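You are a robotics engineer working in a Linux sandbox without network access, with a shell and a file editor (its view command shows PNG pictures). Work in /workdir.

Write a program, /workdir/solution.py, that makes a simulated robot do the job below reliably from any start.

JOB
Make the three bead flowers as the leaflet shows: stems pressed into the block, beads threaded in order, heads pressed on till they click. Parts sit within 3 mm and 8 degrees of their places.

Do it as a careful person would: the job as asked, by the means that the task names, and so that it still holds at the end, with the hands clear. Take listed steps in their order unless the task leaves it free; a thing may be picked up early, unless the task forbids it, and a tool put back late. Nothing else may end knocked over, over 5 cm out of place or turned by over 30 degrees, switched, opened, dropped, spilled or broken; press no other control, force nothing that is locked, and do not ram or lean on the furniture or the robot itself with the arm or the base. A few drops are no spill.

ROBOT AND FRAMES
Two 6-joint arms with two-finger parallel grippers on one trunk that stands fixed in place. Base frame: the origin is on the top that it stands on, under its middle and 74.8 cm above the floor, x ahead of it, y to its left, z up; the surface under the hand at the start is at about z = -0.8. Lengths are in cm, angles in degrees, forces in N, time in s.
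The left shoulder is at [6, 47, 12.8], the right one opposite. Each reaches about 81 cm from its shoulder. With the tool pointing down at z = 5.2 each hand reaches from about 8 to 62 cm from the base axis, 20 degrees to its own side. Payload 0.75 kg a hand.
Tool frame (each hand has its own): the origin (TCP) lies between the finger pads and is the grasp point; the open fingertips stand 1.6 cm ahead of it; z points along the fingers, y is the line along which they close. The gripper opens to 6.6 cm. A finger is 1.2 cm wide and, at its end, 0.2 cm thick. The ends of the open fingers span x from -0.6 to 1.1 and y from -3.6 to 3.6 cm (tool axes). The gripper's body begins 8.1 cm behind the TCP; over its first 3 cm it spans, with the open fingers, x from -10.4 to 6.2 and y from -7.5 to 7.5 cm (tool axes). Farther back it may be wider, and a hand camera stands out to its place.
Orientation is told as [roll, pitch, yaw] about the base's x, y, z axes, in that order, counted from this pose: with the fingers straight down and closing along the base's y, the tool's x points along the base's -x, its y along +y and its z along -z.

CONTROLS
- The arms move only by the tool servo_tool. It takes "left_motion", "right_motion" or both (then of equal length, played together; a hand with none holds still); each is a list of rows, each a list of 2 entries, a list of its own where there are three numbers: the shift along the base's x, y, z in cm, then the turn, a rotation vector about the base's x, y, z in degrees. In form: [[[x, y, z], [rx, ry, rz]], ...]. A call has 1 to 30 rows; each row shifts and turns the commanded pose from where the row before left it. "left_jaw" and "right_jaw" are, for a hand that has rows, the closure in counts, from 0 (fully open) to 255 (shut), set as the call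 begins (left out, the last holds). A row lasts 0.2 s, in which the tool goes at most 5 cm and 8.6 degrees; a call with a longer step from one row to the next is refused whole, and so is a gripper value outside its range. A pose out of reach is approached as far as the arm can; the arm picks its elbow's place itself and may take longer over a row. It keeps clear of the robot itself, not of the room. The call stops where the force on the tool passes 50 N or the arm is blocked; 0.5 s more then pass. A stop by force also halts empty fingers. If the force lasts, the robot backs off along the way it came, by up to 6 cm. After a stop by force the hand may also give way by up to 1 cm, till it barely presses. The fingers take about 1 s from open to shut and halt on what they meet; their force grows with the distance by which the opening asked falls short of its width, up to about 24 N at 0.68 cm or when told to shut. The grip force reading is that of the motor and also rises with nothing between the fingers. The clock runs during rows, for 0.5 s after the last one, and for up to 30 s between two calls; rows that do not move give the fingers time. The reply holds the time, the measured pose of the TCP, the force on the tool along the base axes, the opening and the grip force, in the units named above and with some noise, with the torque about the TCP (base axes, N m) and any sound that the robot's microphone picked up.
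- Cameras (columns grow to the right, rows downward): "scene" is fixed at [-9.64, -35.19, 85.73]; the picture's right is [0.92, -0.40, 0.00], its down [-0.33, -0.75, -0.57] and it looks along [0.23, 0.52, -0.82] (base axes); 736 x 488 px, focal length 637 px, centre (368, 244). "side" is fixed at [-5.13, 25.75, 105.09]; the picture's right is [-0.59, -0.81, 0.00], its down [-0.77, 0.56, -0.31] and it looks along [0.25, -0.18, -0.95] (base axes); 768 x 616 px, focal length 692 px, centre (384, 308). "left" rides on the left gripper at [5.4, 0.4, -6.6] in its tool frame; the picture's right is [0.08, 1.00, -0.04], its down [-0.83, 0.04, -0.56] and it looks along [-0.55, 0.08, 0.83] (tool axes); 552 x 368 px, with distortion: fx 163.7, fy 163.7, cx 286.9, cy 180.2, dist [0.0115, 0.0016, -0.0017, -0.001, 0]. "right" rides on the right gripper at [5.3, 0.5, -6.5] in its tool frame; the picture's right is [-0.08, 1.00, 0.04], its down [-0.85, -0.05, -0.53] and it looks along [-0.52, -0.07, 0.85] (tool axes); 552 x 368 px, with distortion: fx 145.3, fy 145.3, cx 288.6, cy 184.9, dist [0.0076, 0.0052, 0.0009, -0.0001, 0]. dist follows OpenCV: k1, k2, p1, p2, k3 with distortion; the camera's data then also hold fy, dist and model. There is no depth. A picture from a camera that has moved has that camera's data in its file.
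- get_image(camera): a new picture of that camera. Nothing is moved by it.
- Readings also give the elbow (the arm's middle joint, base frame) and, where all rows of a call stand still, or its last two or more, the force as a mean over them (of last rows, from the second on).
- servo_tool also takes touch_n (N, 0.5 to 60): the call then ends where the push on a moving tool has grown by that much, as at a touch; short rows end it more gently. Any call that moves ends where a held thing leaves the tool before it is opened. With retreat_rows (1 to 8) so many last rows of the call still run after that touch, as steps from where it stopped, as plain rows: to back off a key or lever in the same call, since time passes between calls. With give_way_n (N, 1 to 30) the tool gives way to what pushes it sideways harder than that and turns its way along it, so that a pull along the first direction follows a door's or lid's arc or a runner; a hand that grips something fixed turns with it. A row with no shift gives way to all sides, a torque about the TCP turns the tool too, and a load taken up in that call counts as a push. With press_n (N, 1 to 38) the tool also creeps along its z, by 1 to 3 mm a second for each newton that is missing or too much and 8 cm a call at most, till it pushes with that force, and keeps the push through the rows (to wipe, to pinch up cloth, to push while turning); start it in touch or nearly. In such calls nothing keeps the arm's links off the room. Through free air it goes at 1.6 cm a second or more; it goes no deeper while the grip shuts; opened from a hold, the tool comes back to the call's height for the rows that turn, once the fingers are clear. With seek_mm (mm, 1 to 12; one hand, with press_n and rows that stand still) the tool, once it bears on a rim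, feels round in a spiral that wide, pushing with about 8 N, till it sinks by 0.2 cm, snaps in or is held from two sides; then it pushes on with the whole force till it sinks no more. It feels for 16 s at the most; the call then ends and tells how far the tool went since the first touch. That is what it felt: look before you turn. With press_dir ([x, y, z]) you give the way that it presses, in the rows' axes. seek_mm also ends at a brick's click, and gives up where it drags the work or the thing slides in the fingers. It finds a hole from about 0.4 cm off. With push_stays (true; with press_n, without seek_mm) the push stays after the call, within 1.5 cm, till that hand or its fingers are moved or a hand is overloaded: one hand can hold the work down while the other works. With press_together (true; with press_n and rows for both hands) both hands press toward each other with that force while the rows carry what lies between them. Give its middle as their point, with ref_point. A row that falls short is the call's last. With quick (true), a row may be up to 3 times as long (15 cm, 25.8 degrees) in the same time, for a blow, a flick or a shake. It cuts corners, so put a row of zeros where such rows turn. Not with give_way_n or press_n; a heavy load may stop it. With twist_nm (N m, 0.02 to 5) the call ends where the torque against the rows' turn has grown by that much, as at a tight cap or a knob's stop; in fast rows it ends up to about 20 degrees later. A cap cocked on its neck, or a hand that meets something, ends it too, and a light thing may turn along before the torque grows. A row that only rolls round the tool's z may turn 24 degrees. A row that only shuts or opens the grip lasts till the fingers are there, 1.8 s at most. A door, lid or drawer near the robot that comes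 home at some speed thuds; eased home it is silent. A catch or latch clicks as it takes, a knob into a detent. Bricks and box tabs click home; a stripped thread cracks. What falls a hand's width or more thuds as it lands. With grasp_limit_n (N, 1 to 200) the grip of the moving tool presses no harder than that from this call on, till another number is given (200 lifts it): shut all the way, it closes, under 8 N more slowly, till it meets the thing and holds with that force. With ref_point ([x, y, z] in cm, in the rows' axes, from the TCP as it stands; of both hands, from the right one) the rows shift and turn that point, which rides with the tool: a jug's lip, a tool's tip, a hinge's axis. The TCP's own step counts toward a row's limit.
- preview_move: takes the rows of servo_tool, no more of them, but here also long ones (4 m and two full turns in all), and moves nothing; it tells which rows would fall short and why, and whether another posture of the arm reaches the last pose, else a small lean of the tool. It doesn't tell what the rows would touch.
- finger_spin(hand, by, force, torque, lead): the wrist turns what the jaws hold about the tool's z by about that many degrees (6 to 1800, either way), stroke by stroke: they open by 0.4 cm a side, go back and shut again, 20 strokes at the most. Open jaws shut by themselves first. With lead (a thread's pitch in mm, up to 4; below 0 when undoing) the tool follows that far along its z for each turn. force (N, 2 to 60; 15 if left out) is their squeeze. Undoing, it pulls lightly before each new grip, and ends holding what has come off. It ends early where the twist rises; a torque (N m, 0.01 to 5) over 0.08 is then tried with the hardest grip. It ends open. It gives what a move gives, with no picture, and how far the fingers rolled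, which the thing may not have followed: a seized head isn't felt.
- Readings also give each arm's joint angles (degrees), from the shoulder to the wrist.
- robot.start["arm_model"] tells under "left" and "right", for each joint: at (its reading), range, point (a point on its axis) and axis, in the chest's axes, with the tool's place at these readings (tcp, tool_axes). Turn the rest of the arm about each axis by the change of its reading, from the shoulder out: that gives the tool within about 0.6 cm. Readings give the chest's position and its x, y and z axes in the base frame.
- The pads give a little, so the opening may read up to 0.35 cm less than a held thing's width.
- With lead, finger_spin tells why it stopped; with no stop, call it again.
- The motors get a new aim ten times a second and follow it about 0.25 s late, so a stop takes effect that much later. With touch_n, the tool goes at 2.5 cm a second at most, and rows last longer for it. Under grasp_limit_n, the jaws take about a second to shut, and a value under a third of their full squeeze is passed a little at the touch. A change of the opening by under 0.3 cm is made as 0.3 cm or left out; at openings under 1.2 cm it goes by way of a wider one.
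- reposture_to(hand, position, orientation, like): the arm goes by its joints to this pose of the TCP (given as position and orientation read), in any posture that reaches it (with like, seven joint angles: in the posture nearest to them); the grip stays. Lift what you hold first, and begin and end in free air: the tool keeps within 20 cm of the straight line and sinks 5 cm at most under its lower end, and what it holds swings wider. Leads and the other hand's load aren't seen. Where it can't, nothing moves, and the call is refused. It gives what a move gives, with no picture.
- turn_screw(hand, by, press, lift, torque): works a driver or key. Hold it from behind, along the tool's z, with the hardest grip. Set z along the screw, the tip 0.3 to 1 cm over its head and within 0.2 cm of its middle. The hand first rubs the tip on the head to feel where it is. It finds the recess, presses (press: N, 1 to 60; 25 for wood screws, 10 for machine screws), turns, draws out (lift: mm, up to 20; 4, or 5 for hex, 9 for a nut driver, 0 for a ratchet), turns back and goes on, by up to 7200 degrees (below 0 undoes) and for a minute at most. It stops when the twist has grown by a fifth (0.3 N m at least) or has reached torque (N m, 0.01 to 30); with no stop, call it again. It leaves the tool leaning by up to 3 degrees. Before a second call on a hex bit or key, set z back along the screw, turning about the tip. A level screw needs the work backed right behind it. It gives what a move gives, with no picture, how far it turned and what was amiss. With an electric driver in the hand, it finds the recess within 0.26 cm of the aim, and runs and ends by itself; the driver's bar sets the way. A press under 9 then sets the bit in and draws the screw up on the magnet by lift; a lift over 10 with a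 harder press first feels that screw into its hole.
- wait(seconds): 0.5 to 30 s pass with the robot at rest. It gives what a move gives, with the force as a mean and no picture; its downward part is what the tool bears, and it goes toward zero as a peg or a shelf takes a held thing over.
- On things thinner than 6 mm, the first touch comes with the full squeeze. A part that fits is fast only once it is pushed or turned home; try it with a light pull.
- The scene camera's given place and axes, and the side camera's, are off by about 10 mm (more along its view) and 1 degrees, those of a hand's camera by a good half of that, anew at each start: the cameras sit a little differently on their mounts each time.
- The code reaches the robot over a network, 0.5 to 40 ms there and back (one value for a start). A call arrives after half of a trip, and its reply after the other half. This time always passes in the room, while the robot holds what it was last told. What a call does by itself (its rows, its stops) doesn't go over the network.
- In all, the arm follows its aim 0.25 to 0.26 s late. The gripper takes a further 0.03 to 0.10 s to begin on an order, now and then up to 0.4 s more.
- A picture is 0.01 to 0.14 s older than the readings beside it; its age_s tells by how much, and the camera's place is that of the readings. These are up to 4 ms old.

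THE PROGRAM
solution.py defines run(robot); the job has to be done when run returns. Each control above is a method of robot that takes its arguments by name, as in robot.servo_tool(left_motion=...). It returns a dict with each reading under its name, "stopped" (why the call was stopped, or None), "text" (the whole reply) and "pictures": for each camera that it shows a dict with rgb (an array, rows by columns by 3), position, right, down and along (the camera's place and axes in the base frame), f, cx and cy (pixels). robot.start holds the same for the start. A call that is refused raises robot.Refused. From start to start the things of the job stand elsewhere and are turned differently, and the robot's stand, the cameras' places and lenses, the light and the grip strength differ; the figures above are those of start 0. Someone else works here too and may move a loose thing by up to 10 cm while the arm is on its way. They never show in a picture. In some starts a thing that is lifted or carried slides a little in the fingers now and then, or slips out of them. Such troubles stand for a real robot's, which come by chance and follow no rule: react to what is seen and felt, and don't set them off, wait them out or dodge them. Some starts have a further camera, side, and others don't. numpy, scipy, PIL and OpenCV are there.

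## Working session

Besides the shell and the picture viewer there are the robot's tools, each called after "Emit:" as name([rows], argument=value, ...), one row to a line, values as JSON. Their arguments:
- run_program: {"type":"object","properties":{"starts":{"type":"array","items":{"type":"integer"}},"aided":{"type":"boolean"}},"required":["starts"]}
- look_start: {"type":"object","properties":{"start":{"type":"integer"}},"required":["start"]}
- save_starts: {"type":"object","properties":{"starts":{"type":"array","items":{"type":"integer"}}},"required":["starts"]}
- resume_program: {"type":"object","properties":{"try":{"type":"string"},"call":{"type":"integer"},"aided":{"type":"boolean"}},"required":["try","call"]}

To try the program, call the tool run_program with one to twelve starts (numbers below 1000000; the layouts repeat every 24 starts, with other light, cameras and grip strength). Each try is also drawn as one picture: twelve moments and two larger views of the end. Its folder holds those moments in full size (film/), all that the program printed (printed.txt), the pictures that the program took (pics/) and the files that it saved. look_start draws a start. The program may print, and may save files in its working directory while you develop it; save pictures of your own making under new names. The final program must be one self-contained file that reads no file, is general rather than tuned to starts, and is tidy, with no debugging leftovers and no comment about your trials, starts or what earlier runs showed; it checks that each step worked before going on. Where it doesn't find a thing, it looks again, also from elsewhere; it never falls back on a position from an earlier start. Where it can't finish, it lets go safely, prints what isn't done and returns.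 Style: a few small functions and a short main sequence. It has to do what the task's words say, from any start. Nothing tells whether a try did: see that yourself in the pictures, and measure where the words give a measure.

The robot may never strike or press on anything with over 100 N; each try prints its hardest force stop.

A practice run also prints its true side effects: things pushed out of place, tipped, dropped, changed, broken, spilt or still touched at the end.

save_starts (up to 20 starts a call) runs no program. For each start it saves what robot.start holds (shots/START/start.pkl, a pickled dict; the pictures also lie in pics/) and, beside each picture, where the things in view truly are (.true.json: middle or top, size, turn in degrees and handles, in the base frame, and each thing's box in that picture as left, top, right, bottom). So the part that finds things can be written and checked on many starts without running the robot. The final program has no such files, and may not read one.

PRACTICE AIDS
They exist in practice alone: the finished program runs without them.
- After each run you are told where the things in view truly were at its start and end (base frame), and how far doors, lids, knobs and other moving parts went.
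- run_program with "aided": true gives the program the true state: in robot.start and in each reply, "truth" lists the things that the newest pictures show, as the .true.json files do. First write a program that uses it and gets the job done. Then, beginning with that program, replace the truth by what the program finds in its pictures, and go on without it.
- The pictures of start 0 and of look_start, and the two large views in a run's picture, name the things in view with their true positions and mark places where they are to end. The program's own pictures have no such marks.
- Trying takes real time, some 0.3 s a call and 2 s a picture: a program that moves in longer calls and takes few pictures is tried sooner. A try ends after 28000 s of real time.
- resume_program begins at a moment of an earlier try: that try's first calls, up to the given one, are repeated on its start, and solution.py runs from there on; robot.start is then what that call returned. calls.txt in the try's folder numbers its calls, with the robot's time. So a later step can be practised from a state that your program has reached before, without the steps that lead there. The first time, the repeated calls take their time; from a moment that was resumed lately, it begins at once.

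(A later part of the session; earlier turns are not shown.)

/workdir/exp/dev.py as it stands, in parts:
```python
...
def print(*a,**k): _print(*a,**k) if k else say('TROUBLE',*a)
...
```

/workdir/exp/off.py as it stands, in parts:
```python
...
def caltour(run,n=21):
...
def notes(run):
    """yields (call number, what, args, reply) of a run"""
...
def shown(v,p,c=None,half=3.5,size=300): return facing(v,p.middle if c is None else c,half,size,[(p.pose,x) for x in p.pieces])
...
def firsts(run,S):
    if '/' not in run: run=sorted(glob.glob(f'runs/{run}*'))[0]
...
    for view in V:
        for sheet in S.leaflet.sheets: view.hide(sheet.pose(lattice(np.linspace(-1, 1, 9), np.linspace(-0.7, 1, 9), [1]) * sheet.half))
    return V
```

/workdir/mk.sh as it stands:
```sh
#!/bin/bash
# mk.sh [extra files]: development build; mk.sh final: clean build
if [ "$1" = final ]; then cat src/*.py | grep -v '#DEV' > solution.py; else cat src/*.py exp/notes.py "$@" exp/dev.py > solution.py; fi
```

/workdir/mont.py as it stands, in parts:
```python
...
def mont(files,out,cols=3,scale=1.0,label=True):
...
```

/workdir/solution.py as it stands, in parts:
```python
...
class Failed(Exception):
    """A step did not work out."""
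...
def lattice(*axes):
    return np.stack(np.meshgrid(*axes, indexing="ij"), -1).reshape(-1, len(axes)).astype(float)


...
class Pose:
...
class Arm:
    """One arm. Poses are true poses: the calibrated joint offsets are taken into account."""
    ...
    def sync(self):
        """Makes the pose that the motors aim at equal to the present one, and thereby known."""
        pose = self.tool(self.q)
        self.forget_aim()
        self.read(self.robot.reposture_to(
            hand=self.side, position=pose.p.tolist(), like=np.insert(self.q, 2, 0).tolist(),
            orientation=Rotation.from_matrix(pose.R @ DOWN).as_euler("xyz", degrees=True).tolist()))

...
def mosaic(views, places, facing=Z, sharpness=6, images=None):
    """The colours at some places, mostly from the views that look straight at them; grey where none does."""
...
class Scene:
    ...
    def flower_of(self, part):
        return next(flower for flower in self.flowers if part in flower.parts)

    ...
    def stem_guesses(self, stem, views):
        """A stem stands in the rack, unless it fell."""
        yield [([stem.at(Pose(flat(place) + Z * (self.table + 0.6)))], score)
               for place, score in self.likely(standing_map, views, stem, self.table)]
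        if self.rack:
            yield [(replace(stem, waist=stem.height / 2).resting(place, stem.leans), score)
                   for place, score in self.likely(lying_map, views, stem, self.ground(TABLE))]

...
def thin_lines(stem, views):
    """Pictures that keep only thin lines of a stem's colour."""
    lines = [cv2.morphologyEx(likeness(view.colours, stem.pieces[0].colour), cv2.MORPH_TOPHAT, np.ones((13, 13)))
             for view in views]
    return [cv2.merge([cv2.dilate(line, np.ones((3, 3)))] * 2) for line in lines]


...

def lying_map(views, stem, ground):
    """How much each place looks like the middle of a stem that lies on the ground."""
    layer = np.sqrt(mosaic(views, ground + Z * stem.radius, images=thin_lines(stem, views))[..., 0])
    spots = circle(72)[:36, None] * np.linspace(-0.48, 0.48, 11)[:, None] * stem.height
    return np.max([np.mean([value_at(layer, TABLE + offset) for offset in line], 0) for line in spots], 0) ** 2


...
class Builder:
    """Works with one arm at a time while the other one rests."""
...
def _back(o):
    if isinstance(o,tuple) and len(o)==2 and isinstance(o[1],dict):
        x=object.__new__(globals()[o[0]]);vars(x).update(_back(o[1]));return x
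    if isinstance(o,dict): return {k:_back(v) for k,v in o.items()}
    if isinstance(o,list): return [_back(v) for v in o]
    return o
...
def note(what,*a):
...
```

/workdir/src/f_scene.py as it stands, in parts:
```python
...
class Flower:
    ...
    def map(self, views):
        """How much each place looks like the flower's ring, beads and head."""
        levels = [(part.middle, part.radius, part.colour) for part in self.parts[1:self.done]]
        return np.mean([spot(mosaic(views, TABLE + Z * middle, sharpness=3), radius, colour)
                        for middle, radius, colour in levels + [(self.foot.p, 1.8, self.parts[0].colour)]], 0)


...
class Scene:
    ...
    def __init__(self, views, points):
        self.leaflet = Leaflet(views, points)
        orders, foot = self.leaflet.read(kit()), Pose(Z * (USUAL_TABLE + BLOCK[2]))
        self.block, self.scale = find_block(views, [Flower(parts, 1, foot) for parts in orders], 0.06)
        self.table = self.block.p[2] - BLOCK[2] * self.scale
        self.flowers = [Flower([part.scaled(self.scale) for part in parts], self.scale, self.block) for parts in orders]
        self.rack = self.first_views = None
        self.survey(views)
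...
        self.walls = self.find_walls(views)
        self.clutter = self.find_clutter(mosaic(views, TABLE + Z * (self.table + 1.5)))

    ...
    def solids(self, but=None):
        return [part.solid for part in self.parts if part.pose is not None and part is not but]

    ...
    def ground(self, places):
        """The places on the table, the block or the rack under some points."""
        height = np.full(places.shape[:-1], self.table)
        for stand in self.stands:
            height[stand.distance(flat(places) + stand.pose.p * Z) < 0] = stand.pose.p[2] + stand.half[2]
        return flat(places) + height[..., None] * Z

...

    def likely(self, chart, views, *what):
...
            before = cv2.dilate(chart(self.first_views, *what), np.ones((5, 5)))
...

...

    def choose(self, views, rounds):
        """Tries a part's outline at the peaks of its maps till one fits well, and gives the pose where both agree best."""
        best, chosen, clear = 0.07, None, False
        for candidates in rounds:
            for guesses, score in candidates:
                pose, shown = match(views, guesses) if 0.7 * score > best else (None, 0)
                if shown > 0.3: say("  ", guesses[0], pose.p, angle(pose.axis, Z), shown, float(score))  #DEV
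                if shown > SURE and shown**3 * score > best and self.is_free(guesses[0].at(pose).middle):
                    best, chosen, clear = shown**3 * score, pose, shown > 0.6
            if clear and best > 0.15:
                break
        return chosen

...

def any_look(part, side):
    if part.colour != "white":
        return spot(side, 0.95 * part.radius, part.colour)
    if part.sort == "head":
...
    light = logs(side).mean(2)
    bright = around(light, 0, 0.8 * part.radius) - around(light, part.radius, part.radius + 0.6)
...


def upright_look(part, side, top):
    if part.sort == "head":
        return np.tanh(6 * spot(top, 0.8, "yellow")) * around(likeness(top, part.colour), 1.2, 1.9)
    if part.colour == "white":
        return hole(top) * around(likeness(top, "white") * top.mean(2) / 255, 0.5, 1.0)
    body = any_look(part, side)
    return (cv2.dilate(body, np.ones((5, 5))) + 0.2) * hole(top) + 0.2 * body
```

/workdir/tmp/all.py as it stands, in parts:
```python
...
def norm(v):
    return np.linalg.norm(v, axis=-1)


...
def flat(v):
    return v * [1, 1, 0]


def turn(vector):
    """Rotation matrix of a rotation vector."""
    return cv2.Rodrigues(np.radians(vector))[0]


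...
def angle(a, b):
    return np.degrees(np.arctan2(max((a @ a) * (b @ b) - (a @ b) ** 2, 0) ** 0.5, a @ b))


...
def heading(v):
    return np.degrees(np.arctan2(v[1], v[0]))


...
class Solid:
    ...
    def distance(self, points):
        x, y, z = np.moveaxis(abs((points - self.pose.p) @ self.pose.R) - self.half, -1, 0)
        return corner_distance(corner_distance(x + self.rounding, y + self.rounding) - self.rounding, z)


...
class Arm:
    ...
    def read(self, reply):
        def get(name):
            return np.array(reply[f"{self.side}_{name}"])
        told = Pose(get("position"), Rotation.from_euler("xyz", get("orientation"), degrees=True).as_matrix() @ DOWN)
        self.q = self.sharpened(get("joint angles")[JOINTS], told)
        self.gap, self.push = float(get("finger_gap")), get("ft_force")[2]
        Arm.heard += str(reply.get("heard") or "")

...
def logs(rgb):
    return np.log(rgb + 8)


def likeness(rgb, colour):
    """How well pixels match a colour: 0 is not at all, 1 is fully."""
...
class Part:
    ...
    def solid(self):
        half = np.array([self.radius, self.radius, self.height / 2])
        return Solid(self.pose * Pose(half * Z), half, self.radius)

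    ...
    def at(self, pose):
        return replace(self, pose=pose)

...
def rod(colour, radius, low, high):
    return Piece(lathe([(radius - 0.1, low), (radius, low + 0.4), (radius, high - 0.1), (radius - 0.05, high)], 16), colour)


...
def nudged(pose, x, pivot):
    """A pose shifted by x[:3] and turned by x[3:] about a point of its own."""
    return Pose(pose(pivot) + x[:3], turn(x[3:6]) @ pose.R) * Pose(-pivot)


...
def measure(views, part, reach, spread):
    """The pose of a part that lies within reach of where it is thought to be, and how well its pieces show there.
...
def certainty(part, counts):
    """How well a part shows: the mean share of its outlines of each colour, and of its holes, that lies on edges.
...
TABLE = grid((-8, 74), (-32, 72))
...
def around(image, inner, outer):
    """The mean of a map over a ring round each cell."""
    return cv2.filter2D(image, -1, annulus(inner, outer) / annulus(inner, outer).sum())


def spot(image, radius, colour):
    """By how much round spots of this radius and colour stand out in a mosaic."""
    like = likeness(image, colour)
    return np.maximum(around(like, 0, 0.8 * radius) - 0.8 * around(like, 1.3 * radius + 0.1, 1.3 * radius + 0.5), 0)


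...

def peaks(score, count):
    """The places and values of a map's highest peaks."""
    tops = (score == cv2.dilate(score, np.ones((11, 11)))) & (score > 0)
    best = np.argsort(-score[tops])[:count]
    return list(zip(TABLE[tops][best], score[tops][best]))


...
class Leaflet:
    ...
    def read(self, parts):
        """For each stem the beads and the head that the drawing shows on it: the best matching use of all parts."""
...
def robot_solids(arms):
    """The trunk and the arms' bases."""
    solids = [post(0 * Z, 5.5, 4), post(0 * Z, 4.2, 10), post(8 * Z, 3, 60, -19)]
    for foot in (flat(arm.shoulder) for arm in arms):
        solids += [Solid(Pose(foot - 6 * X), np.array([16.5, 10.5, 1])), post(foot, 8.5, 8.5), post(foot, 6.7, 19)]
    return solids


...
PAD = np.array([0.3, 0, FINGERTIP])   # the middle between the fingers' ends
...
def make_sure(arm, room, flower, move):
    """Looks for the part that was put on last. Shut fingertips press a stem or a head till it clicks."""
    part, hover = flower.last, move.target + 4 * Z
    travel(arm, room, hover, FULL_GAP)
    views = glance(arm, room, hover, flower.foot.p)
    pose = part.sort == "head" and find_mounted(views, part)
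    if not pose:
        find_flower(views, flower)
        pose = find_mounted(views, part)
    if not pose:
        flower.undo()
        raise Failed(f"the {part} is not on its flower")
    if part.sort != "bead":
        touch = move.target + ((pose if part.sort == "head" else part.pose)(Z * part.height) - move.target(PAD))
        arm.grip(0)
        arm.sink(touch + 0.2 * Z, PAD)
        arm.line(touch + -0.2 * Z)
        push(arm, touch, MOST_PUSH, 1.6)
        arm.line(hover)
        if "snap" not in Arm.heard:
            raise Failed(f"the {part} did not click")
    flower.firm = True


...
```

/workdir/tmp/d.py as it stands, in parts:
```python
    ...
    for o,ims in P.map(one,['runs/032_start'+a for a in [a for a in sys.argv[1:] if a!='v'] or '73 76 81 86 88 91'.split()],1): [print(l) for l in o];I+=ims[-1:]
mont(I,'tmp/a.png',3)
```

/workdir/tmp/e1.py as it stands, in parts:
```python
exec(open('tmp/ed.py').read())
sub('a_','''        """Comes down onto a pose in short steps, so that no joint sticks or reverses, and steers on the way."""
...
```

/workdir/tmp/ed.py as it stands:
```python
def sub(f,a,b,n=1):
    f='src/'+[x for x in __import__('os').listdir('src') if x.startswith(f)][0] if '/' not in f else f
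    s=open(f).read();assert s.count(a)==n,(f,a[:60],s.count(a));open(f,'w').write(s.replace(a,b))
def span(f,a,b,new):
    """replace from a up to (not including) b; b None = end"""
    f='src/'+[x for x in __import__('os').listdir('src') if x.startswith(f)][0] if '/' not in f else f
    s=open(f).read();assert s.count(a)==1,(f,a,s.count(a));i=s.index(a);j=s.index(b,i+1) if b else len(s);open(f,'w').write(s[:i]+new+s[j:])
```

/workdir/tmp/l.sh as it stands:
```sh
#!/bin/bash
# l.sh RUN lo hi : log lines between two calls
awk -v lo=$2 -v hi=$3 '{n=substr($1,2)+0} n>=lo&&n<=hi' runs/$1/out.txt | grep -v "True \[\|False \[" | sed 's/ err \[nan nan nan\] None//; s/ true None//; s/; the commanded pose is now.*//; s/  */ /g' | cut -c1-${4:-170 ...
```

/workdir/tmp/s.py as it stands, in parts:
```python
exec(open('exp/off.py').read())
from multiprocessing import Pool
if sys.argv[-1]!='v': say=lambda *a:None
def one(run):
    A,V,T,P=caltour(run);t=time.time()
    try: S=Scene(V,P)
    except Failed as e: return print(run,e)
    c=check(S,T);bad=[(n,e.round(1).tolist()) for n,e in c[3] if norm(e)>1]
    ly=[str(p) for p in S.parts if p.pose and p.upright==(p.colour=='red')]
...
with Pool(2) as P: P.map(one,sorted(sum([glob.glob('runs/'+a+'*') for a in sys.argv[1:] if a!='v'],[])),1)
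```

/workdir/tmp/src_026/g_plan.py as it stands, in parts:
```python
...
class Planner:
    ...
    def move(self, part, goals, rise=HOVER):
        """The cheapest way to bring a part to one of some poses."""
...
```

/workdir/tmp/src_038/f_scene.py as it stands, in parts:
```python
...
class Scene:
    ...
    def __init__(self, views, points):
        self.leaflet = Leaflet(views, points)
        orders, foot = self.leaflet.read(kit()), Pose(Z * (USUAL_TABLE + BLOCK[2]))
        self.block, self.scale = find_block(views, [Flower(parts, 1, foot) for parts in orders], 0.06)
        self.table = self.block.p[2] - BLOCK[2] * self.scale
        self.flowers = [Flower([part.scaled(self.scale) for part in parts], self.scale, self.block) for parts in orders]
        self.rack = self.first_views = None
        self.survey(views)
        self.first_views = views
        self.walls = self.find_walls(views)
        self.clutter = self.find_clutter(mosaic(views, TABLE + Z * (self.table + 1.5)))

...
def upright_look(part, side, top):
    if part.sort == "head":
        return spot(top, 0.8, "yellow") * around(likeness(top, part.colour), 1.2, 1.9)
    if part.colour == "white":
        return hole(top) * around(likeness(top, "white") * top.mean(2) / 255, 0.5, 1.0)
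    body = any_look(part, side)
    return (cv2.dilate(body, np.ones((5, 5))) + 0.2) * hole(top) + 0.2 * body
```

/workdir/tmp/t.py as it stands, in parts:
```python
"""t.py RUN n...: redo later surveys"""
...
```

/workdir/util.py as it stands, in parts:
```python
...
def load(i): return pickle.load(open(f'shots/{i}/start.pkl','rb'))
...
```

```bash
cd /workdir && export OMP_NUM_THREADS=1 OPENBLAS_NUM_THREADS=1; cat > tmp/e2.py <<'EOF'
exec(open('tmp/ed.py').read())
span('f_','    def likely(','    def choose(','''    def likely(self, chart, views, *what):
        """The highest free peaks of a map. What stood beside the kit at the first look counts for less."""
        now, robot = chart(views, *what), robot_solids({view.arm for view in views})
        if self.first_views:
            before = cv2.dilate(chart(self.first_views, *what), np.ones((5, 5)))
            now = now - 0.7 * np.minimum(now, before) * np.all([norm(flat(TABLE - home)) > 2.5 for home in self.homes], 0)
        places = [(self.ground(place), score) for place, score in peaks(now * (TABLE[..., 0] > 0), 50)]
        return [(place, score) for place, score in places if self.is_free(place + Z, robot)][:12]

    def is_free(self, point, extra=()):
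        return all(solid.distance(point) > 0.3 for solid in [*self.solids(), *self.leaflet.sheets, *extra])

''')
sub('f_','''        self.first_views = views
''','''        self.first_views, self.homes = views, [part.middle for part in self.parts if part.pose]
''')
span('f_','def any_look(','def upright_look(','''def any_look(part, side):
    if part.colour != "white":
        return spot(side, 0.95 * part.radius, part.colour)
    if part.sort == "head":
        return np.tanh(2 * np.maximum(spot(side, 0.9, "yellow"), spot(side, 0.9, "green")))
    light = logs(side).mean(2)
    bright = around(light, 0, 0.8 * part.radius) - around(light, part.radius, part.radius + 0.6)
    return np.tanh(5 * abs(bright)) * around(likeness(side, "white"), 0, 0.8 * part.radius)


''')
sub('f_','return spot(top, 0.8, "yellow") * around','return np.tanh(6 * spot(top, 0.8, "yellow")) * around')
s=open('exp/off.py').read()
s=s.replace("    V=caltour(run)[1]\n","    V=caltour(run)[1];S.homes=[p.middle for p in next(g for n,w,g,L in notes(run) if w=='scene')()[0].scene.parts if p.pose]\n")
open('exp/off.py','w').write(s)
EOF
python tmp/e2.py; grep -n "def choose" -B14 src/f_scene.py | head -30; grep -c "def choose\|def upright_look" src/f_scene.py; python tmp/s.py 038_start159 034_start131 033_start125 v | grep "white head\||" 
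```

```text
176-                   for place, score in self.likely(part_map, views, part, level, usual) if abs(place[2] - level) < 1]
177-
178-    def likely(self, chart, views, *what):
179-        """The highest free peaks of a map. What stood beside the kit at the first look counts for less."""
180-        now, robot = chart(views, *what), robot_solids({view.arm for view in views})
181-        if self.first_views:
182-            before = cv2.dilate(chart(self.first_views, *what), np.ones((5, 5)))
183-            now = now - 0.7 * np.minimum(now, before) * np.all([norm(flat(TABLE - home)) > 2.5 for home in self.homes], 0)
184-        places = [(self.ground(place), score) for place, score in peaks(now * (TABLE[..., 0] > 0), 50)]
185-        return [(place, score) for place, score in places if self.is_free(place + Z, robot)][:12]
186-
187-    def is_free(self, point, extra=()):
188-        return all(solid.distance(point) > 0.3 for solid in [*self.solids(), *self.leaflet.sheets, *extra])
189-
190:    def choose(self, views, rounds):
2
   white head [35.99 -1.63 -0.76] 0.01 0.72 1.69
   white head [ 50.19 -31.91  -1.46] 0.01 0.36 1.00
131 |    block 0.88
   white head [27.22 -3.29 -0.47] 0.03 0.66 1.75
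   white head [ 21.86 -22.34  -1.07] 0.02 0.45 1.05
125 |    block 0.89
   white head [12.89 -1.77 -0.59] 0.01 0.58 1.18
   white head [ 25.13 -17.41  -0.07] 0.00 0.37 0.78
   white head [48.27 18.18 -0.44] 0.06 0.31 0.78
   white head [40.62 -1.4   1.05] 90.28 0.44 0.92
   white head [34.86  4.04  1.42] 90.89 0.42 0.92
   white head [ 12.67 -18.18   0.24] 49.40 0.37 0.92
   white head [34.1  -5.75  1.36] 179.53 0.35 0.91
   white head [ 14.85 -21.58  -0.23] 49.02 0.39 0.90
   white head [ 13.92 -27.56  -0.83] 0.02 0.42 0.89
   white head [14.08 30.19 -0.57] 48.76 0.39 0.80
   white head [ 24.84 -17.63  -1.07] 0.01 0.38 0.70
   white head [ 24.4  -23.55   0.12] 48.91 0.31 0.68
159 | 
```

```bash
cd /workdir && export OMP_NUM_THREADS=1 OPENBLAS_NUM_THREADS=1; (python tmp/s.py 029 030 031 033 034 035 036 038 > tmp/s_after.txt 2>&1; python tmp/d.py > tmp/d_after.txt 2>&1) > /dev/null 2>&1 &
cd /workdir; cat > tmp/ls1.py <<'EOF'
exec(open('exp/off.py').read())
for n,w,get,L in notes('038_start160'):
    if w=='sits' and n==217:
        p,V=get()[:2];pivot=Z*1.1
        found=[]
        for lean,yaw in [(0,0)]+list(itertools.product((12,24,36,48),range(0,360,20))):
            g=p.at(nudged(p.pose,np.r_[0,0,0,lean*turn(Z*yaw)[:,0]],pivot));g=replace(g,pieces=[rod('orange',p.radius,3.5,p.height)],waist=1.1)
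            pose,c=measure(V,g,1.5,[.3,.3,.3,6,6]);found.append((certainty(g,c),c[1].sum(),angle(pose.axis,Z),heading(pose.axis),pose))
        for f in sorted(found,key=lambda f:-f[0])[:5]: print(np.round(f[:4],2),f[4].p.round(2),p.pose.p.round(2))
        best=max(found,key=lambda f:f[0])[4]
        mont([shown(v,p.at(best),best(Z*5),7,400) for v in V],'tmp/a.png',3)
EOF
OMP_NUM_THREADS=1 python tmp/ls1.py
```

```text
[  0.69 194.    33.06 111.93] [32.79 20.6   0.46] [32.42 21.55  0.03]
[  0.68 192.    32.5  112.01] [32.78 20.64  0.41] [32.42 21.55  0.03]
[  0.58 196.    30.38 111.68] [32.71 20.71  0.18] [32.42 21.55  0.03]
[  0.57 179.    26.99 111.66] [32.67 20.79 -0.02] [32.42 21.55  0.03]
[  0.48 185.    48.81 111.25] [32.43 20.98  0.52] [32.42 21.55  0.03]
```

View /workdir/tmp/a.png

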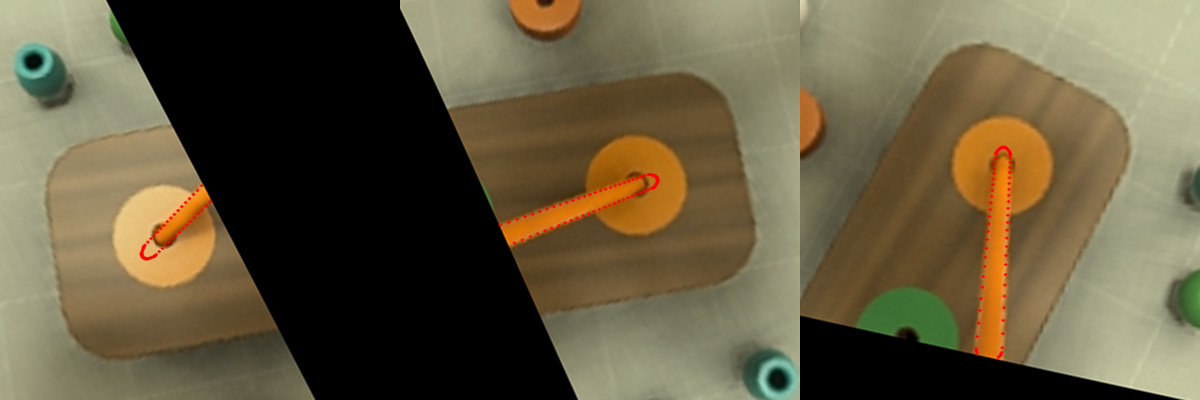

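```bash
cd /workdir && export OMP_NUM_THREADS=1; sed -n 146,156p runs/038_start160/calls.txt | cut -c1-200; cat > tmp/mkreplay.py <<'EOF'
exec(open('exp/off.py').read())
L=next(notes('038_start160'))[3]
calls=[(L[k][0],L[k][1]) for k in range(148,153)]
open('solution.py','w').write('''
CALLS=%r
def run(robot):
    for name,k in [(None,None)]+CALLS:
        if name: r=getattr(robot,name)(**k);print(name,r['time'],r['left_position'],r['left_ft_force'],r['left_finger_gap'],r.get('heard'))
        robot.get_image(camera='left')
        r=robot.get_image(camera='scene');print([(t['name'],t['centre'],t.get('tilt')) for t in r.get('truth',[]) if 'block' in t['name'] or 'stem' in t['name']])
'''%calls)
EOF
python tmp/mkreplay.py; head -c 600 solution.py
```

```text
146 167.3 s servo_tool
147 168.1 s servo_tool
148 168.8 s servo_tool
149 170.1 s servo_tool
150 171.4 s servo_tool
151 172.8 s servo_tool
152 173.9 s servo_tool
153 174.3 s get_image
154 175.4 s servo_tool
155 175.8 s get_image
156 176.7 s servo_tool

CALLS=[('servo_tool', {'left_motion': [[[0.006188636907708656, -0.0019450303750225828, -0.47030414510333074], [0.0064069800273789616, -0.005685714586233932, 0.032140778455170736]]]}), ('servo_tool', {'left_motion': [[[0.0, 0.0, 0.0], [0.0, 0.0, 0.0]], [[0.0, 0.0, 0.0], [0.0, 0.0, 0.0]], [[0.0, 0.0, 0.0], [0.0, 0.0, 0.0]]], 'left_jaw': 164}), ('servo_tool', {'left_motion': [[[-0.1704764342838132, -0.4511555911669589, 2.4871887251672717], [-0.9667144756333805, -1.3242039713564013, -0.6748961699591832]], [[-0.011135798428171029, 0.011612464620700536, 1.5860927114750574], [-0.09554742689704601, -
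```

Emit:
resume_program(try="038_start160", call=147, aided=true)

```text
start 160: the program ran to its end; ended at 174 s after 17 calls; force stops 0; side effects: none; picture: runs/039_start160/film.png
truly, at the start (base frame, cm): flower block middle [32.7, 27.2, 0.8], turned -93.0 degrees; round bead middle [29.2, 4.9, 0.2], turned 74.0 degrees; disc bead middle [41.8, 23.1, -0.2], turned -103.0 degrees; round bead middle [12.4, 23.9, 0.2], turned 12.0 degrees; cube bead middle [20.2, -0.1, 0.2], turned 63.0 degrees; round bead middle [39.7, 8.8, 0.2], turned -139.0 degrees; barrel bead middle [23.3, 11.5, 0.5], turned 86.0 degrees; disc bead middle [36.9, 47.2, -0.2], turned 46.0 degrees; round bead middle [44.4, 18.7, 0.2], turned 71.0 degrees; barrel bead middle [23.9, 17.6, 0.5], turned 109.0 degrees; round bead middle [42.2, 37.1, 0.2], turned -90.0 degrees; cube bead middle [30.6, -3.6, 0.2], turned 99.0 degrees; round bead middle [22.3, 22.3, 0.2], turned 151.0 degrees; short stem middle [22.1, 59.8, 4.6], turned 115.0 degrees; forget-me-not head middle [24.2, 51.1, 0.7], turned 11.0 degrees; long stem middle [34.4, 56.8, 7.1], turned -103.0 degrees
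truly, at the end (base frame, cm): flower block middle [32.7, 27.2, 0.8], turned -93.0 degrees; round bead middle [29.2, 4.9, 0.2], turned 74.0 degrees; disc bead middle [41.8, 23.1, -0.2], turned -103.0 degrees; round bead middle [12.4, 23.9, 0.2], turned 12.0 degrees; cube bead middle [20.2, -0.1, 0.2], turned 63.0 degrees; round bead middle [39.7, 8.8, 0.2], turned -139.0 degrees; barrel bead middle [23.3, 11.5, 0.5], turned 86.0 degrees; disc bead middle [36.9, 47.2, -0.2], turned 46.0 degrees; round bead middle [44.4, 18.7, 0.2], turned 71.0 degrees; barrel bead middle [23.9, 17.6, 0.5], turned 109.0 degrees; round bead middle [42.2, 37.1, 0.2], turned -90.0 degrees; cube bead middle [30.6, -3.6, 0.2], turned 99.0 degrees; round bead middle [22.3, 22.3, 0.2], turned 151.0 degrees; short stem middle [33.1, 34.7, 5.1], turned 79.0 degrees; forget-me-not head middle [24.2, 51.1, 0.7], turned 11.0 degrees; long stem middle [34.6, 56.9, 7.1], turned -103.0 degrees
[('flower block', [32.7, 27.2, 0.8], 0), ('short stem', [33.1, 34.7, 5.1], 0), ('long stem', [34.6, 56.9, 7.1], 0)]
servo_tool 168.8 [32.22, 19.61, 12.45] [0.0, -0.6, 1.1] 0.5 None
[('flower block', [32.7, 27.2, 0.8], 0), ('short stem', [33.1, 34.7, 5.1], 0), ('long stem', [34.6, 56.9, 7.1], 0)]
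servo_tool 170.4 [32.23, 19.62, 12.45] [0.2, -0.6, 1.6] 2.31 None
[('flower block', [32.7, 27.2, 0.8], 0), ('short stem', [33.1, 34.7, 5.1], 0), ('long stem', [34.6, 56.9, 7.1], 0)]
servo_tool 171.7 [32.22, 19.57, 18.51] [1.4, 0.1, -2.9] 2.31 None
[('flower block', [32.7, 27.2, 0.8], 0), ('short stem', [33.1, 34.7, 5.1], 0), ('long stem', [34.6, 56.9, 7.1], 0)]
servo_tool 173.0 [32.34, 19.56, 19.72] [-2.4, 2.9, -1.7] 6.55 None
[('flower block', [32.7, 27.2, 0.8], 0), ('short stem', [33.1, 34.7, 5.1], 0), ('long stem', [34.6, 56.9, 7.1], 0)]
servo_tool 174.1 [38.51, 19.36, 19.48] [-4.4, 3.2, -2.4] 6.55 None
[('flower block', [32.7, 27.2, 0.8], 0), ('short stem', [33.1, 34.7, 5.1], 0), ('long stem', [34.6, 56.9, 7.1], 0)]
```

```bash
cd /workdir && export OMP_NUM_THREADS=1; ls exp tmp/*.py | tr '\n' ' '; cat exp/dev.py; grep -l "b64\|base64" exp/* tmp/*.py *.py *.sh 2>/dev/null; cat tmp/s_after.txt
```

```text
tmp/a.py tmp/all.py tmp/ask.py tmp/b.py tmp/b2.py tmp/c.py tmp/cov.py tmp/cov2.py tmp/d.py tmp/e1.py tmp/e2.py tmp/ed.py tmp/end.py tmp/f1.py tmp/f2.py tmp/f3.py tmp/fb.py tmp/fb2.py tmp/h.py tmp/h2.py tmp/hh.py tmp/i.py tmp/lf.py tmp/lf2.py tmp/ls1.py tmp/m.py tmp/mkreplay.py tmp/o.py tmp/own.py tmp/p0.py tmp/p1.py tmp/p2.py tmp/pk.py tmp/pk2.py tmp/plan.py tmp/plan2.py tmp/plan3.py tmp/pr.py tmp/q.py tmp/r.py tmp/s.py tmp/s2.py tmp/sc.py tmp/sc2.py tmp/solution_031.py tmp/st1.py tmp/st2.py tmp/st3.py tmp/sum.py tmp/sum2.py tmp/t.py tmp/tu2.py tmp/tu3.py tmp/tu4.py tmp/tu5.py tmp/tu6.py tmp/tul.py tmp/v.py tmp/w.py tmp/w1.py tmp/w2.py tmp/w3.py tmp/x.py  exp: ba.py base.py cal.py dev.py e_common.py e_drop.py e_self.py e_short.py e_slip.py fingerfit.py fit.py notes.py off.py old.py shape1.py stiff.py x.py 

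# ---- development logging
import pickle as _pk, time as _tm, traceback as _tb
np.set_printoptions(precision=2,suppress=True,linewidth=190)
_OUT=open('out.txt','w'); LOG=[]; DEV={'n':0,'t':0,'truth':None}
def say(*a): print('[%d %.0fs]'%(DEV['n'],DEV['t']),*[('%.2f'%x if isinstance(x,float) else x) for x in a],file=_OUT,flush=True)
_print=print
def print(*a,**k): _print(*a,**k) if k else say('TROUBLE',*a)
class Logged:
    def __init__(s,robot):
        s._r=robot; s.start=robot.start; s.Refused=robot.Refused; s._f=open('log.pkl','wb'); s._keep('start',{},robot.start)
    def _keep(s,name,k,r):
        r=dict(r); r['pictures']={c:dict(p,rgb=cv2.imencode('.png',p['rgb'])[1]) for c,p in r['pictures'].items()}
        _pk.dump((name,k,r),s._f); s._f.flush(); DEV['t']=r.get('time',DEV['t']); DEV['truth']=r.get('truth',DEV['truth']); DEV['last']=r
    def __getattr__(s,name):
        def call(**k):
            r=getattr(s._r,name)(**k); DEV['n']+=1; s._keep(name,k,r)
            odd={a:b for a,b in r.items() if b and not a.startswith(('left_','right_','chest','left joints','right joints')) and a not in('text','time','pictures','truth','taken')}
            odd=[f'{a}: {b}' for a,b in odd.items() if a!='stops so far']+[l for l in r.get('text','').split('\n') if l and ':' not in l and l!='taken']
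            if odd: say('   !!',odd)
            return r
        return call
_run=run
def run(robot):
    t=_tm.time()
    try: _run(Logged(robot))
    except Exception as e: say("CRASH",_tb.format_exc()[-500:] if not isinstance(e,Failed) else e)
    finally: say('real time',_tm.time()-t,'cpu',_tm.process_time())
t84 | t86 | t85 | t87 | t88 | 108 | 109 | t89 | 111 | t90 | t91 | t92 | t93 | t95 | t94 [('green bead', [-5.1, -4.3, 0.0])] [] ['green bead'] | 101 | 100 | 102 | 
```

```bash
cd /workdir && export OMP_NUM_THREADS=1 OPENBLAS_NUM_THREADS=1; cat > tmp/e3.py <<'EOF'
exec(open('tmp/ed.py').read())
sub('f_','''        """A stem stands in the rack, unless it fell."""''','''        """A stem stands in the rack, unless it leans out of its hole in the block or fell."""''')
sub('f_','''        if self.rack:
            yield [(replace(stem''','''        if self.rack:
            yield [leaning_guess(views, stem, self.flower_of(stem).foot.p)]
            yield [(replace(stem''')
sub('f_','''def lying_map(''','''def leaning_guess(views, stem, mouth):
    """The likeliest way in which a stem is wedged in a hole, the shallower the more it leans, and its score."""
    ways = lattice(range(0, 360, 4), range(6, 66, 2))
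    poses = [Pose(mouth, turn(Z * yaw) @ turn(Y * lean)) * Pose(-Z * 13 / lean) for yaw, lean in ways]
    places = np.array([pose(lattice([0], [0], np.linspace(4, stem.height, 8))) for pose in poses])
    scores = np.sqrt(mosaic(views, places, sharpness=1, images=thin_lines(stem, views))[..., 0]).mean(1) ** 2
    return [stem.at(poses[scores.argmax()])], scores.max()


def lying_map(''')
EOF
python tmp/e3.py; cat > tmp/mkresume.py <<'EOF'
"""mkresume.py RUN CALL: dev build that goes on from the builder noted at that call"""
import sys,pickle,base64,glob,os
run=sorted(glob.glob('runs/'+sys.argv[1]+'*'))[0];f=open(run+'/notes.pkl','rb')
while True:
    n,w,z=pickle.load(f)
    if n==int(sys.argv[2]) and w in('move','scene'): break
open('tmp/resume_x.py','w').write('''

def get_bearings(B):
    import base64,zlib
    o=_back(_pk.loads(zlib.decompress(base64.b64decode(%r))))[0]
    for a,b in zip(B.arms,o.arms):
        a.offsets,a.mount,a.told_mount,a.balance,a.load=b.offsets,b.mount,b.told_mount,b.balance,b.load;a.sync()
        if a.side==o.busy: B.busy=a
    B.scene=o.scene;B.scene.first_views=None;note('scene',B)
Builder.get_bearings=get_bearings
_init=Arm.__init__
def init(s,robot,side):
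    robot.start.setdefault('arm_model',MODEL);robot.start['pictures'].setdefault(side,dict(position=[0,0,0],right=X,down=Y,along=Z));_init(s,robot,side)
Arm.__init__=init
MODEL=%r
_add=Builder.add;_left=[%d]
def add(B,part):
    if not _left[0]: raise Failed('enough')
    _left[0]-=1;_add(B,part)
Builder.add=add
'''%(base64.b64encode(z),pickle.load(open(run+'/log.pkl','rb'))[2]['arm_model'],int(sys.argv[3]) if len(sys.argv)>3 else 99))
os.system('./mk.sh tmp/resume_x.py')
EOF
python tmp/t.py 038_start160 267 318 v | grep -v "^   block"; python tmp/s.py 030_start94 v | grep "green bead"; python tmp/mkresume.py 038_start160 209 2; ls -la solution.py
```

```text
   orange stem [29.61 28.38 -0.41] 0.35 0.40 0.37
   orange stem [31.72 23.3  -0.99] 1.22 0.37 0.35
   orange stem [30.58 25.65 -1.07] 0.97 0.30 0.33
   orange stem [ 24.74 -18.72  -0.4 ] 2.28 0.36 0.15
   orange stem [32.57 21.26  2.07] 35.61 0.93 0.81
267 10s [32.8 29.1  2.4] -92.5 missing [] [('orange stem', [30.1, 27.4, 11.3], 112, 36)]
   orange stem [29.31 27.99 -0.64] 2.50 0.44 0.33
   orange stem [ 43.85 -32.36  -0.32] 0.30 0.34 0.14
   orange stem [32.51 21.21  2.14] 35.73 0.94 0.76
318 10s [32.8 29.1  2.4] -92.5 missing [] [('orange stem', [30.1, 27.4, 11.4], 111, 36)]
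   green bead [11.53 32.88  0.05] 0.03 0.81 2.45
   green bead [12.95 18.31  0.06] 0.03 0.86 2.23
   green bead [11.53 32.88  0.05] 0.03 0.81 2.45
   green bead [29.74 11.46 -0.25] 0.00 0.42 0.35
   green bead [ 40.41 -15.48   0.08] 0.00 0.31 0.30
   green bead [29.51 24.31  3.32] 76.12 0.45 0.92
t94 [('green bead', [-5.1, -4.3, 0.0])] [] ['green bead'] | 
-rw-r--r-- 1 agent agent 127610 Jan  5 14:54 solution.py
```

```bash
cd /workdir && export OMP_NUM_THREADS=1 OPENBLAS_NUM_THREADS=1; pkill -f tmp/s.py; sleep 1; pkill -f tmp/d.py; cat > tmp/e4.py <<'EOF'
exec(open('tmp/ed.py').read())
span('f_','    def likely(','    def choose(','''    def likely(self, chart, views, *what):
        """The highest free peaks of a map. What stood beside the kit at the first look counts for less."""
        now = chart(views, *what) * (TABLE[..., 0] > 0) * away([0 * Z], 6) * away([view.arm.shoulder for view in views], 11)
        if self.first_views:
            before = cv2.dilate(chart(self.first_views, *what), np.ones((5, 5)))
            now -= 0.7 * np.minimum(now, before) * away(self.homes, 2.5)
        places = [(self.ground(place), score) for place, score in peaks(now, 50)]
        return [(place, score) for place, score in places if self.is_free(place + Z)][:12]

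    def is_free(self, point):
        return all(solid.distance(point) > 0.3 for solid in self.solids() + self.leaflet.sheets)

''')
sub('e_','''def peaks(''','''def away(places, distance):
    """The cells that are farther than that from all of some places."""
    return np.all([norm(flat(TABLE - place)) > distance for place in places], 0)


def peaks(''')
EOF
python tmp/e4.py; python tmp/s.py 030_start94 038_start159; python tmp/mkresume.py 038_start160 209 2; (python tmp/s.py 029 030 031 033 034 035 036 038 > tmp/s_after.txt 2>&1; python tmp/d.py > tmp/d_after.txt 2>&1) > /dev/null 2>&1 &
```

```text
t94 | 159 | 
```

Emit:
resume_program(try="038_start160", call=209)

```text
start 160: the program ran to its end; ended at 438 s after 187 calls; force stops 0; side effects: none; picture: runs/040_start160/film.png
truly, at the start (base frame, cm): flower block middle [32.7, 27.2, 0.8], turned -93.0 degrees; round bead middle [29.2, 4.9, 0.2], turned 74.0 degrees; disc bead middle [41.8, 23.1, -0.2], turned -103.0 degrees; round bead middle [12.4, 23.9, 0.2], turned 12.0 degrees; cube bead middle [20.2, -0.1, 0.2], turned 63.0 degrees; round bead middle [39.7, 8.8, 0.2], turned -139.0 degrees; barrel bead middle [23.3, 11.5, 0.5], turned 86.0 degrees; disc bead middle [36.9, 47.2, -0.2], turned 46.0 degrees; round bead middle [44.4, 18.7, 0.2], turned 71.0 degrees; barrel bead middle [23.9, 17.6, 0.5], turned 109.0 degrees; round bead middle [42.2, 37.1, 0.2], turned -90.0 degrees; cube bead middle [30.6, -3.6, 0.2], turned 99.0 degrees; round bead middle [22.3, 22.3, 0.2], turned 151.0 degrees; short stem middle [22.1, 59.8, 4.6], turned 115.0 degrees; forget-me-not head middle [24.2, 51.1, 0.7], turned 11.0 degrees; long stem middle [34.4, 56.8, 7.1], turned -103.0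 degrees
truly, at the end (base frame, cm): flower block middle [32.6, 28.8, 0.8], turned -93.0 degrees; round bead middle [29.2, 4.9, 0.2], turned 74.0 degrees; disc bead middle [41.8, 23.1, -0.2], turned -103.0 degrees; round bead middle [12.4, 23.9, 0.2], turned 12.0 degrees; cube bead middle [20.2, -0.1, 0.2], turned 63.0 degrees; round bead middle [39.7, 8.8, 0.2], turned -139.0 degrees; barrel bead middle [23.3, 11.5, 0.5], turned 86.0 degrees; disc bead middle [36.9, 47.2, -0.2], turned 46.0 degrees; round bead middle [44.4, 18.7, 0.2], turned 71.0 degrees; barrel bead middle [23.9, 17.6, 0.5], turned 109.0 degrees; round bead middle [42.2, 37.1, 0.2], turned -90.0 degrees; cube bead middle [30.6, -3.6, 0.2], turned 99.0 degrees; round bead middle [22.3, 22.3, 0.2], turned 151.0 degrees; short stem middle [33.0, 36.3, 5.1], turned 78.0 degrees; forget-me-not head middle [24.2, 51.1, 0.7], turned 11.0 degrees; long stem middle [32.6, 28.8, 7.6], turned -142.0 degrees
```

```bash
cd /workdir && sh tmp/l.sh 040_start160 0 200 150 | grep -v "probe\|press [0-9]" | head -40; sh tmp/l.sh 038_start156 215 330 150 | grep -v "probe" | head -50
```

```text
[2 242s] SCENE scale 1.08 table -1.03 missing [] lying ['red head'] [1, 0, 1]
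[2 242s] MOVE orange stem left shift 0.75 PRESS -> [32.65 21.36 15.56] 0
[10 254s] column [0.01 0.01 0.05] lean [0. 0.1] share 0.91 [1. 0.8]
[10 254s] sits 3 moved [ 0. 0.11 -0.21] lean 0.83 cert 0.34
[10 254s] TROUBLE Trouble with the orange stem: the orange stem is not on its flower
[60 315s] block 0.92
[60 315s] orange stem [31.36 25.79 -0.91] 4.25 0.42 0.45
[60 315s] orange stem [31.6 23.96 -0. ] 2.25 0.32 0.44
[60 315s] orange stem [30.07 28.25 -0.52] 1.94 0.48 0.44
[60 315s] orange stem [ 2.9 58.49 -0.12] 0.06 0.34 0.24
[60 315s] orange stem [32.51 21.22 2.18] 35.70 0.95 0.77
[60 315s] SCENE scale 1.08 table -1.03 missing [] lying ['red head', 'orange stem'] [1, 0, 0]
[60 315s] MOVE orange stem left mount 3.29 [30.08 27.4 12.31] 20 -> [32.83 21.22 12.16] -16
[74 337s] see 6 moved [0.01 0.05 0.04] lean 35.25 cert 0.82
[80 343s] grip miss [-0.01 0.09 0.05] gap 0.50 0.60 push 3.90
[88 350s] hold 3 mid [ 0.01 0. -0. ] turn [-0. -0.3 -0. ] cert 0.89
[88 350s] column [-0.04 0.02 0.03] lean [-0. -0.] share 0.96 [1. 1.] err
[94 354s] OVER (0, 0) col [ 0.02 -0.01] miss [-0.03 -0.04 0.35]
[102 361s] in [-0.01 0.02 0.12] push 2.80 gap 0.50
[104 363s] MOVE orange stem left shift 0.75 PRESS -> [32.62 21.39 15.61] 0
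[111 368s] column [ 0.02 -0.01 -0.07] lean [-0. 0.] share 0.91 [1. 0.8]
[111 368s] sits 3 moved [0.03 0. 0.03] lean 0.09 cert 0.82
[123 380s] !! ['heard: snap']
[125 382s] MOVE green stem left mount 1.51 [34.86 57.3 12.9 ] 0 -> [33.03 28.96 13.51] 0
[132 388s] see 3 moved [ 0.01 0.04 -0.04] lean 0.69 cert 0.87
[138 394s] grip miss [ 0.08 -0.04 -0.02] gap 0.50 0.73 push 1.50
[147 402s] hold 3 mid [-0.04 0. -0.01] turn [-0.5 -0.6 0. ] cert 0.96
[147 402s] column [-0.01 0.01 0.03] lean [ 0. -0.] share 0.85 [0.8 1. ] err
[153 407s] OVER (0, 0) col [ 0. -0.01] miss [ 0.02 -0.03 0.37]
[161 413s] in [ 0.01 -0.02 -0.03] push 1.30 gap 0.50
[163 415s] MOVE green stem left shift 0.75 PRESS -> [32.98 28.91 16.84] 0
[170 421s] column [ 0. -0.01 -0.01] lean [-0. 0.] share 0.76 [0.8 0.8]
[170 421s] sits 3 moved [0.08 0.01 0.04] lean 0.50 cert 0.82
[183 434s] !! ['heard: snap']
[185 436s] TROUBLE Stopped: enough. Not mounted: green bead, orange bead, pink bead, teal bead, pink bead, purple bead, green bead, purple bead, green
[187 438s] real time 209.60 cpu 15.72
[217 227s] in [-0.07 -0. 0.05] push 3.40 gap 0.49
[219 230s] MOVE green stem left shift 0.75 PRESS -> [29.77 22.81 16.45] 0
[226 235s] column [ 0.01 0. -0.09] lean [-0. 0.] share 0.90 [1. 0.8]
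[226 235s] sits 3 moved [-0.06 0.34 0.12] lean 1.47 cert 0.81
[234 243s] press 6.00 1.30 [-0.16 0.03 -0.79]
[235 244s] press 10.00 6.60 [-0.27 -0.06 -1.27]
[236 245s] press 14.00 12.70 [-0.31 -0.2 -1.84]
[238 247s] TROUBLE Trouble with the green stem: the green stem did not click
[288 308s] block 0.87
[288 308s] SCENE scale 1.06 table -1.22 missing [] lying ['red head'] [1, 1, 1]
[288 308s] MOVE green stem left shift 0.80 PRESS -> [29.81 22.93 16.4 ] 0
[296 318s] column [-0.01 -0.01 -0.02] lean [0. 0.] share 0.91 [1. 0.8]
[296 318s] sits 3 moved [ 0.01 -0.08 0.11] lean 0.41 cert 0.87
[304 326s] press 6.00 8.10 [-0.04 -0.06 0.16]
[305 327s] !! ['heard: snap']
[305 327s] press 10.00 12.00 [-0.08 0.11 0.04]
[307 329s] MOVE green bead left mount 1.82 [25.12 38.86 1.22] 0 -> [30.76 30.39 8.91] 0
[314 335s] see 3 moved [ 0.02 -0.02 -0.07] lean 0.24 cert 0.72
[320 341s] grip miss [ 0.01 -0.08 -0.06] gap 2.34 2.55 push 3.90
[328 348s] hold 3 mid [-0.03 -0.01 0.01] turn [0.5 0.9 0. ] cert 0.78
[328 348s] column [ 0.01 -0.08 0.09] lean [0.5 0.1] share 0.95 [1. 0.9 0.9]
```

```bash
cd /workdir && python - <<'EOF'
import glob,re,numpy as np
R=[]
for f in sorted(glob.glob('runs/03[458]_*/out.txt')):
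    L=open(f).read().split('\n')
    for i,l in enumerate(L):
        if 'PRESS' in l and 'stem' in l:
            seg=[]
            for x in L[i+1:]:
                if 'MOVE' in x: break
                seg.append(x)
            s=[x for x in seg if 'sits' in x]
            if not s: continue
            m=np.array(re.search(r'moved \[(.*?)\]',s[0])[1].split(),float)
            pr=[x for x in seg if ' press ' in x]
            R.append((np.hypot(*m[:2]),f[5:17],any('snap' in x for x in seg),pr[-1].split('press')[1] if pr else ''))
print(len(R),np.percentile([r[0] for r in R],[50,75,90]))
for r in sorted(R)[::-1][:10]: print('%.2f'%r[0],*r[1:])
print([r for r in R if not r[2]]);print(sorted(float(r[3].split()[1]) for r in R if r[3])[-8:])
EOF
cat tmp/s_after.txt
```

```text
108 [0.0636384  0.10012469 0.15817996]
0.35 038_start156 False  14.00 12.70 [-0.31 -0.2  -1.84]
0.26 038_start159 True  22.00 22.70 [0.04 0.05 0.1 ]
0.24 038_start159 True  22.00 19.70 [0.12 0.08 0.  ]
0.22 038_start160 False 
0.21 034_start135 True  22.00 24.60 [ 0.05 -0.01  0.1 ]
0.19 034_start135 True  22.00 20.00 [-0.03  0.09 -0.14]
0.18 038_start163 True 
0.17 034_start127 True  18.00 16.60 [-0.07 -0.03  0.07]
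0.17 034_start132 True  26.00 28.00 [-0.03  0.08  0.12]
0.17 035_start141 True  6.00 8.50 [-0.01 -0.01 -0.05]
[(np.float64(0.3452535300326414), '038_start156', False, ' 14.00 12.70 [-0.31 -0.2  -1.84]'), (np.float64(0.2202271554554524), '038_start160', False, '')]
[26.6, 27.5, 28.0, 28.1, 28.6, 29.3, 30.1, 30.7]
t84 | t86 | t85 | t87 | t88 | 108 | 109 | t89 | 111 | t90 | t91 | t93 | t92 | t94 | t95 | 101 | 100 | 102 | 103 | 104 [('green stem', [-0.9, 0.3, -0.5])] [] [] | 106 | 107 | 118 [('teal bead', [98.1, 99.1, 99.2])] ['teal bead'] [] | 119 | t96 | t97 | t98 | 120 | 121 | 122 | 123 | 124 | 126 | 125 | 127 | 128 | 129 | 130 | 
```

```bash
cd /workdir && export OMP_NUM_THREADS=1 OPENBLAS_NUM_THREADS=1; cat > tmp/e5.py <<'EOF'
exec(open('tmp/ed.py').read())
sub('h_','''((pose if part.sort == "head" else part.pose)(Z * part.height) - move.target(PAD))''','''(pose(Z * part.height) - move.target(PAD))''')
EOF
python tmp/e5.py; python tmp/s.py 031_start118 031_start104 v | grep "teal\|green stem"; grep -h "\] *teal bead \[" runs/*start94/out.txt runs/*start142/out.txt runs/*start166/out.txt | head; grep -h "\] *green stem " runs/031_start104/out.txt | head -3
```

```text
   green stem [53.52 45.43 -0.48] 0.74 0.80 0.88
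   teal bead [43.02 11.59 -0.74] 0.01 0.84 2.70
104 [('green stem', [-0.9, 0.3, -0.5])] [] [] |    block 0.99
   green stem [35.81 60.35  0.3 ] 1.88 0.83 0.80
   teal bead [17.81  0.89 -0.94] 0.01 0.34 0.35
   teal bead [32.12 -0.46 -0.83] 0.01 0.42 0.34
   teal bead [ 5.32 29.87  1.56] 83.04 0.35 0.54
   teal bead [52.2  -9.46  1.13] 82.79 0.32 0.16
118 [('teal bead', [98.1, 99.1, 99.1])] ['teal bead'] [] | 
[52 59s]    teal bead [ 5.57 31.02 -0.06] 0.04 0.78 2.73
[475 494s]    teal bead [ 5.55 31.04 -0.12] 0.03 0.74 0.82
[52 59s]    teal bead [ 5.54 30.99 -0.11] 0.04 0.84 2.76
[46 52s]    green stem True [53.51 45.43 -0.48] 0.80 0.88
```

```bash
cd /workdir && python - <<'EOF'
exec(open('tmp/ed.py').read())
sub('f_','''        now = chart(views, *what) * (TABLE[..., 0] > 0) * away([0 * Z], 6) * away([view.arm.shoulder for view in views], 11)
''','''        off_robot = (TABLE[..., 0] > -4) & away([0 * Z], 6) & away([view.arm.shoulder for view in views], 11)
        now = chart(views, *what) * off_robot
''')
EOF
for i in $(seq 56); do pgrep -f "tmp/[sd].py" >/dev/null || break; sleep 10; done; cat tmp/s_after.txt | cut -c300-
```

```text
127 | 128 | 129 | 130 | 132 | 131 | 133 | 134 | 135 | 136 | 138 | 137 | 140 | 139 | 142 | 141 | 143 | 144 | 145 | 146 | 147 | 149 | 148 | 143 | 136 | 150 | 151 | 152 | 153 | 155 | 154 | 156 | 157 | 158 | 160 | 161 | 159 | 163 | 162 | 164 | 165 | 166 | 167 | 
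```

```bash
cd /workdir; for i in $(seq 56); do pgrep -f "python tmp/[sd].py" >/dev/null || break; sleep 10; done; for f in before after; do echo $f; python - <<EOF
import re
for l in open('tmp/d_$f.txt'): print(l.split('other')[0][:110],re.findall(r"\('white \w+'.*?\)",l))
EOF
done
```

```text
before
73:229 59s T16 missing [] ['TILT yellow stem 68/93', 'TILT blue head 87/180']  []
73:486 94s T0 missing [] []  ["('white head', 46, 32, 49)"]
76:243 102s T16 missing [] []  ["('white head', 37, -17, 179)"]
76:526 40s T16 missing [] []  ["('white head', 37, -17, 179)"]
81:240 63s T16 missing ['orange stem'] []  []
81:494 26s T16 missing [] []  []
86:236 37s T0 missing ['orange bead'] []  []
86:409 127s T0 missing [] []  ["('white head', 41, 11, 180)"]
88:229 33s T0 missing [] []  []
88:399 36s T16 missing ['red head'] []  []
91:242 22s T16 missing [] []  []
91:488 103s T0 missing [] []  []
after
```

```bash
cd /workdir; ps aux | grep "tmp/[sd].py" | head -5 | cut -c1-200; cat tmp/d_after.txt | head
```

```text
(no output)
```

```bash
cd /workdir; for i in $(seq 50); do kill -0 13903 2>/dev/null || break; sleep 10; done; python - <<EOF
import re
for l in open('tmp/d_after.txt'): print(l.split('other')[0][:110],re.findall(r"\('white \w+'.*?\)",l))
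EOF
./mk.sh; python -c "import ast;ast.parse(open('solution.py').read())"
```

```text
73:229 81s T16 missing ['blue head'] ['LOST round bead [7.4, 7.0, 0.6] 76', 'TILT yellow stem 69/93', 'LOST fo []
73:486 100s T0 missing ['blue head'] []  ["('white head', 46, 32, 49)"]
76:243 78s T16 missing [] []  ["('white head', 37, -17, 179)"]
76:526 36s T16 missing [] []  ["('white head', 37, -17, 179)"]
81:240 55s T16 missing ['orange stem'] []  []
81:494 21s T16 missing [] []  []
86:236 31s T0 missing ['orange bead'] []  []
86:409 72s T0 missing ['blue head'] []  ["('white head', 41, 11, 180)"]
88:229 32s T0 missing [] []  []
88:399 36s T16 missing ['red head'] []  []
91:242 23s T16 missing [] []  []
91:488 63s T0 missing [] []  ["('white head', 31, -3, 50)"]
```

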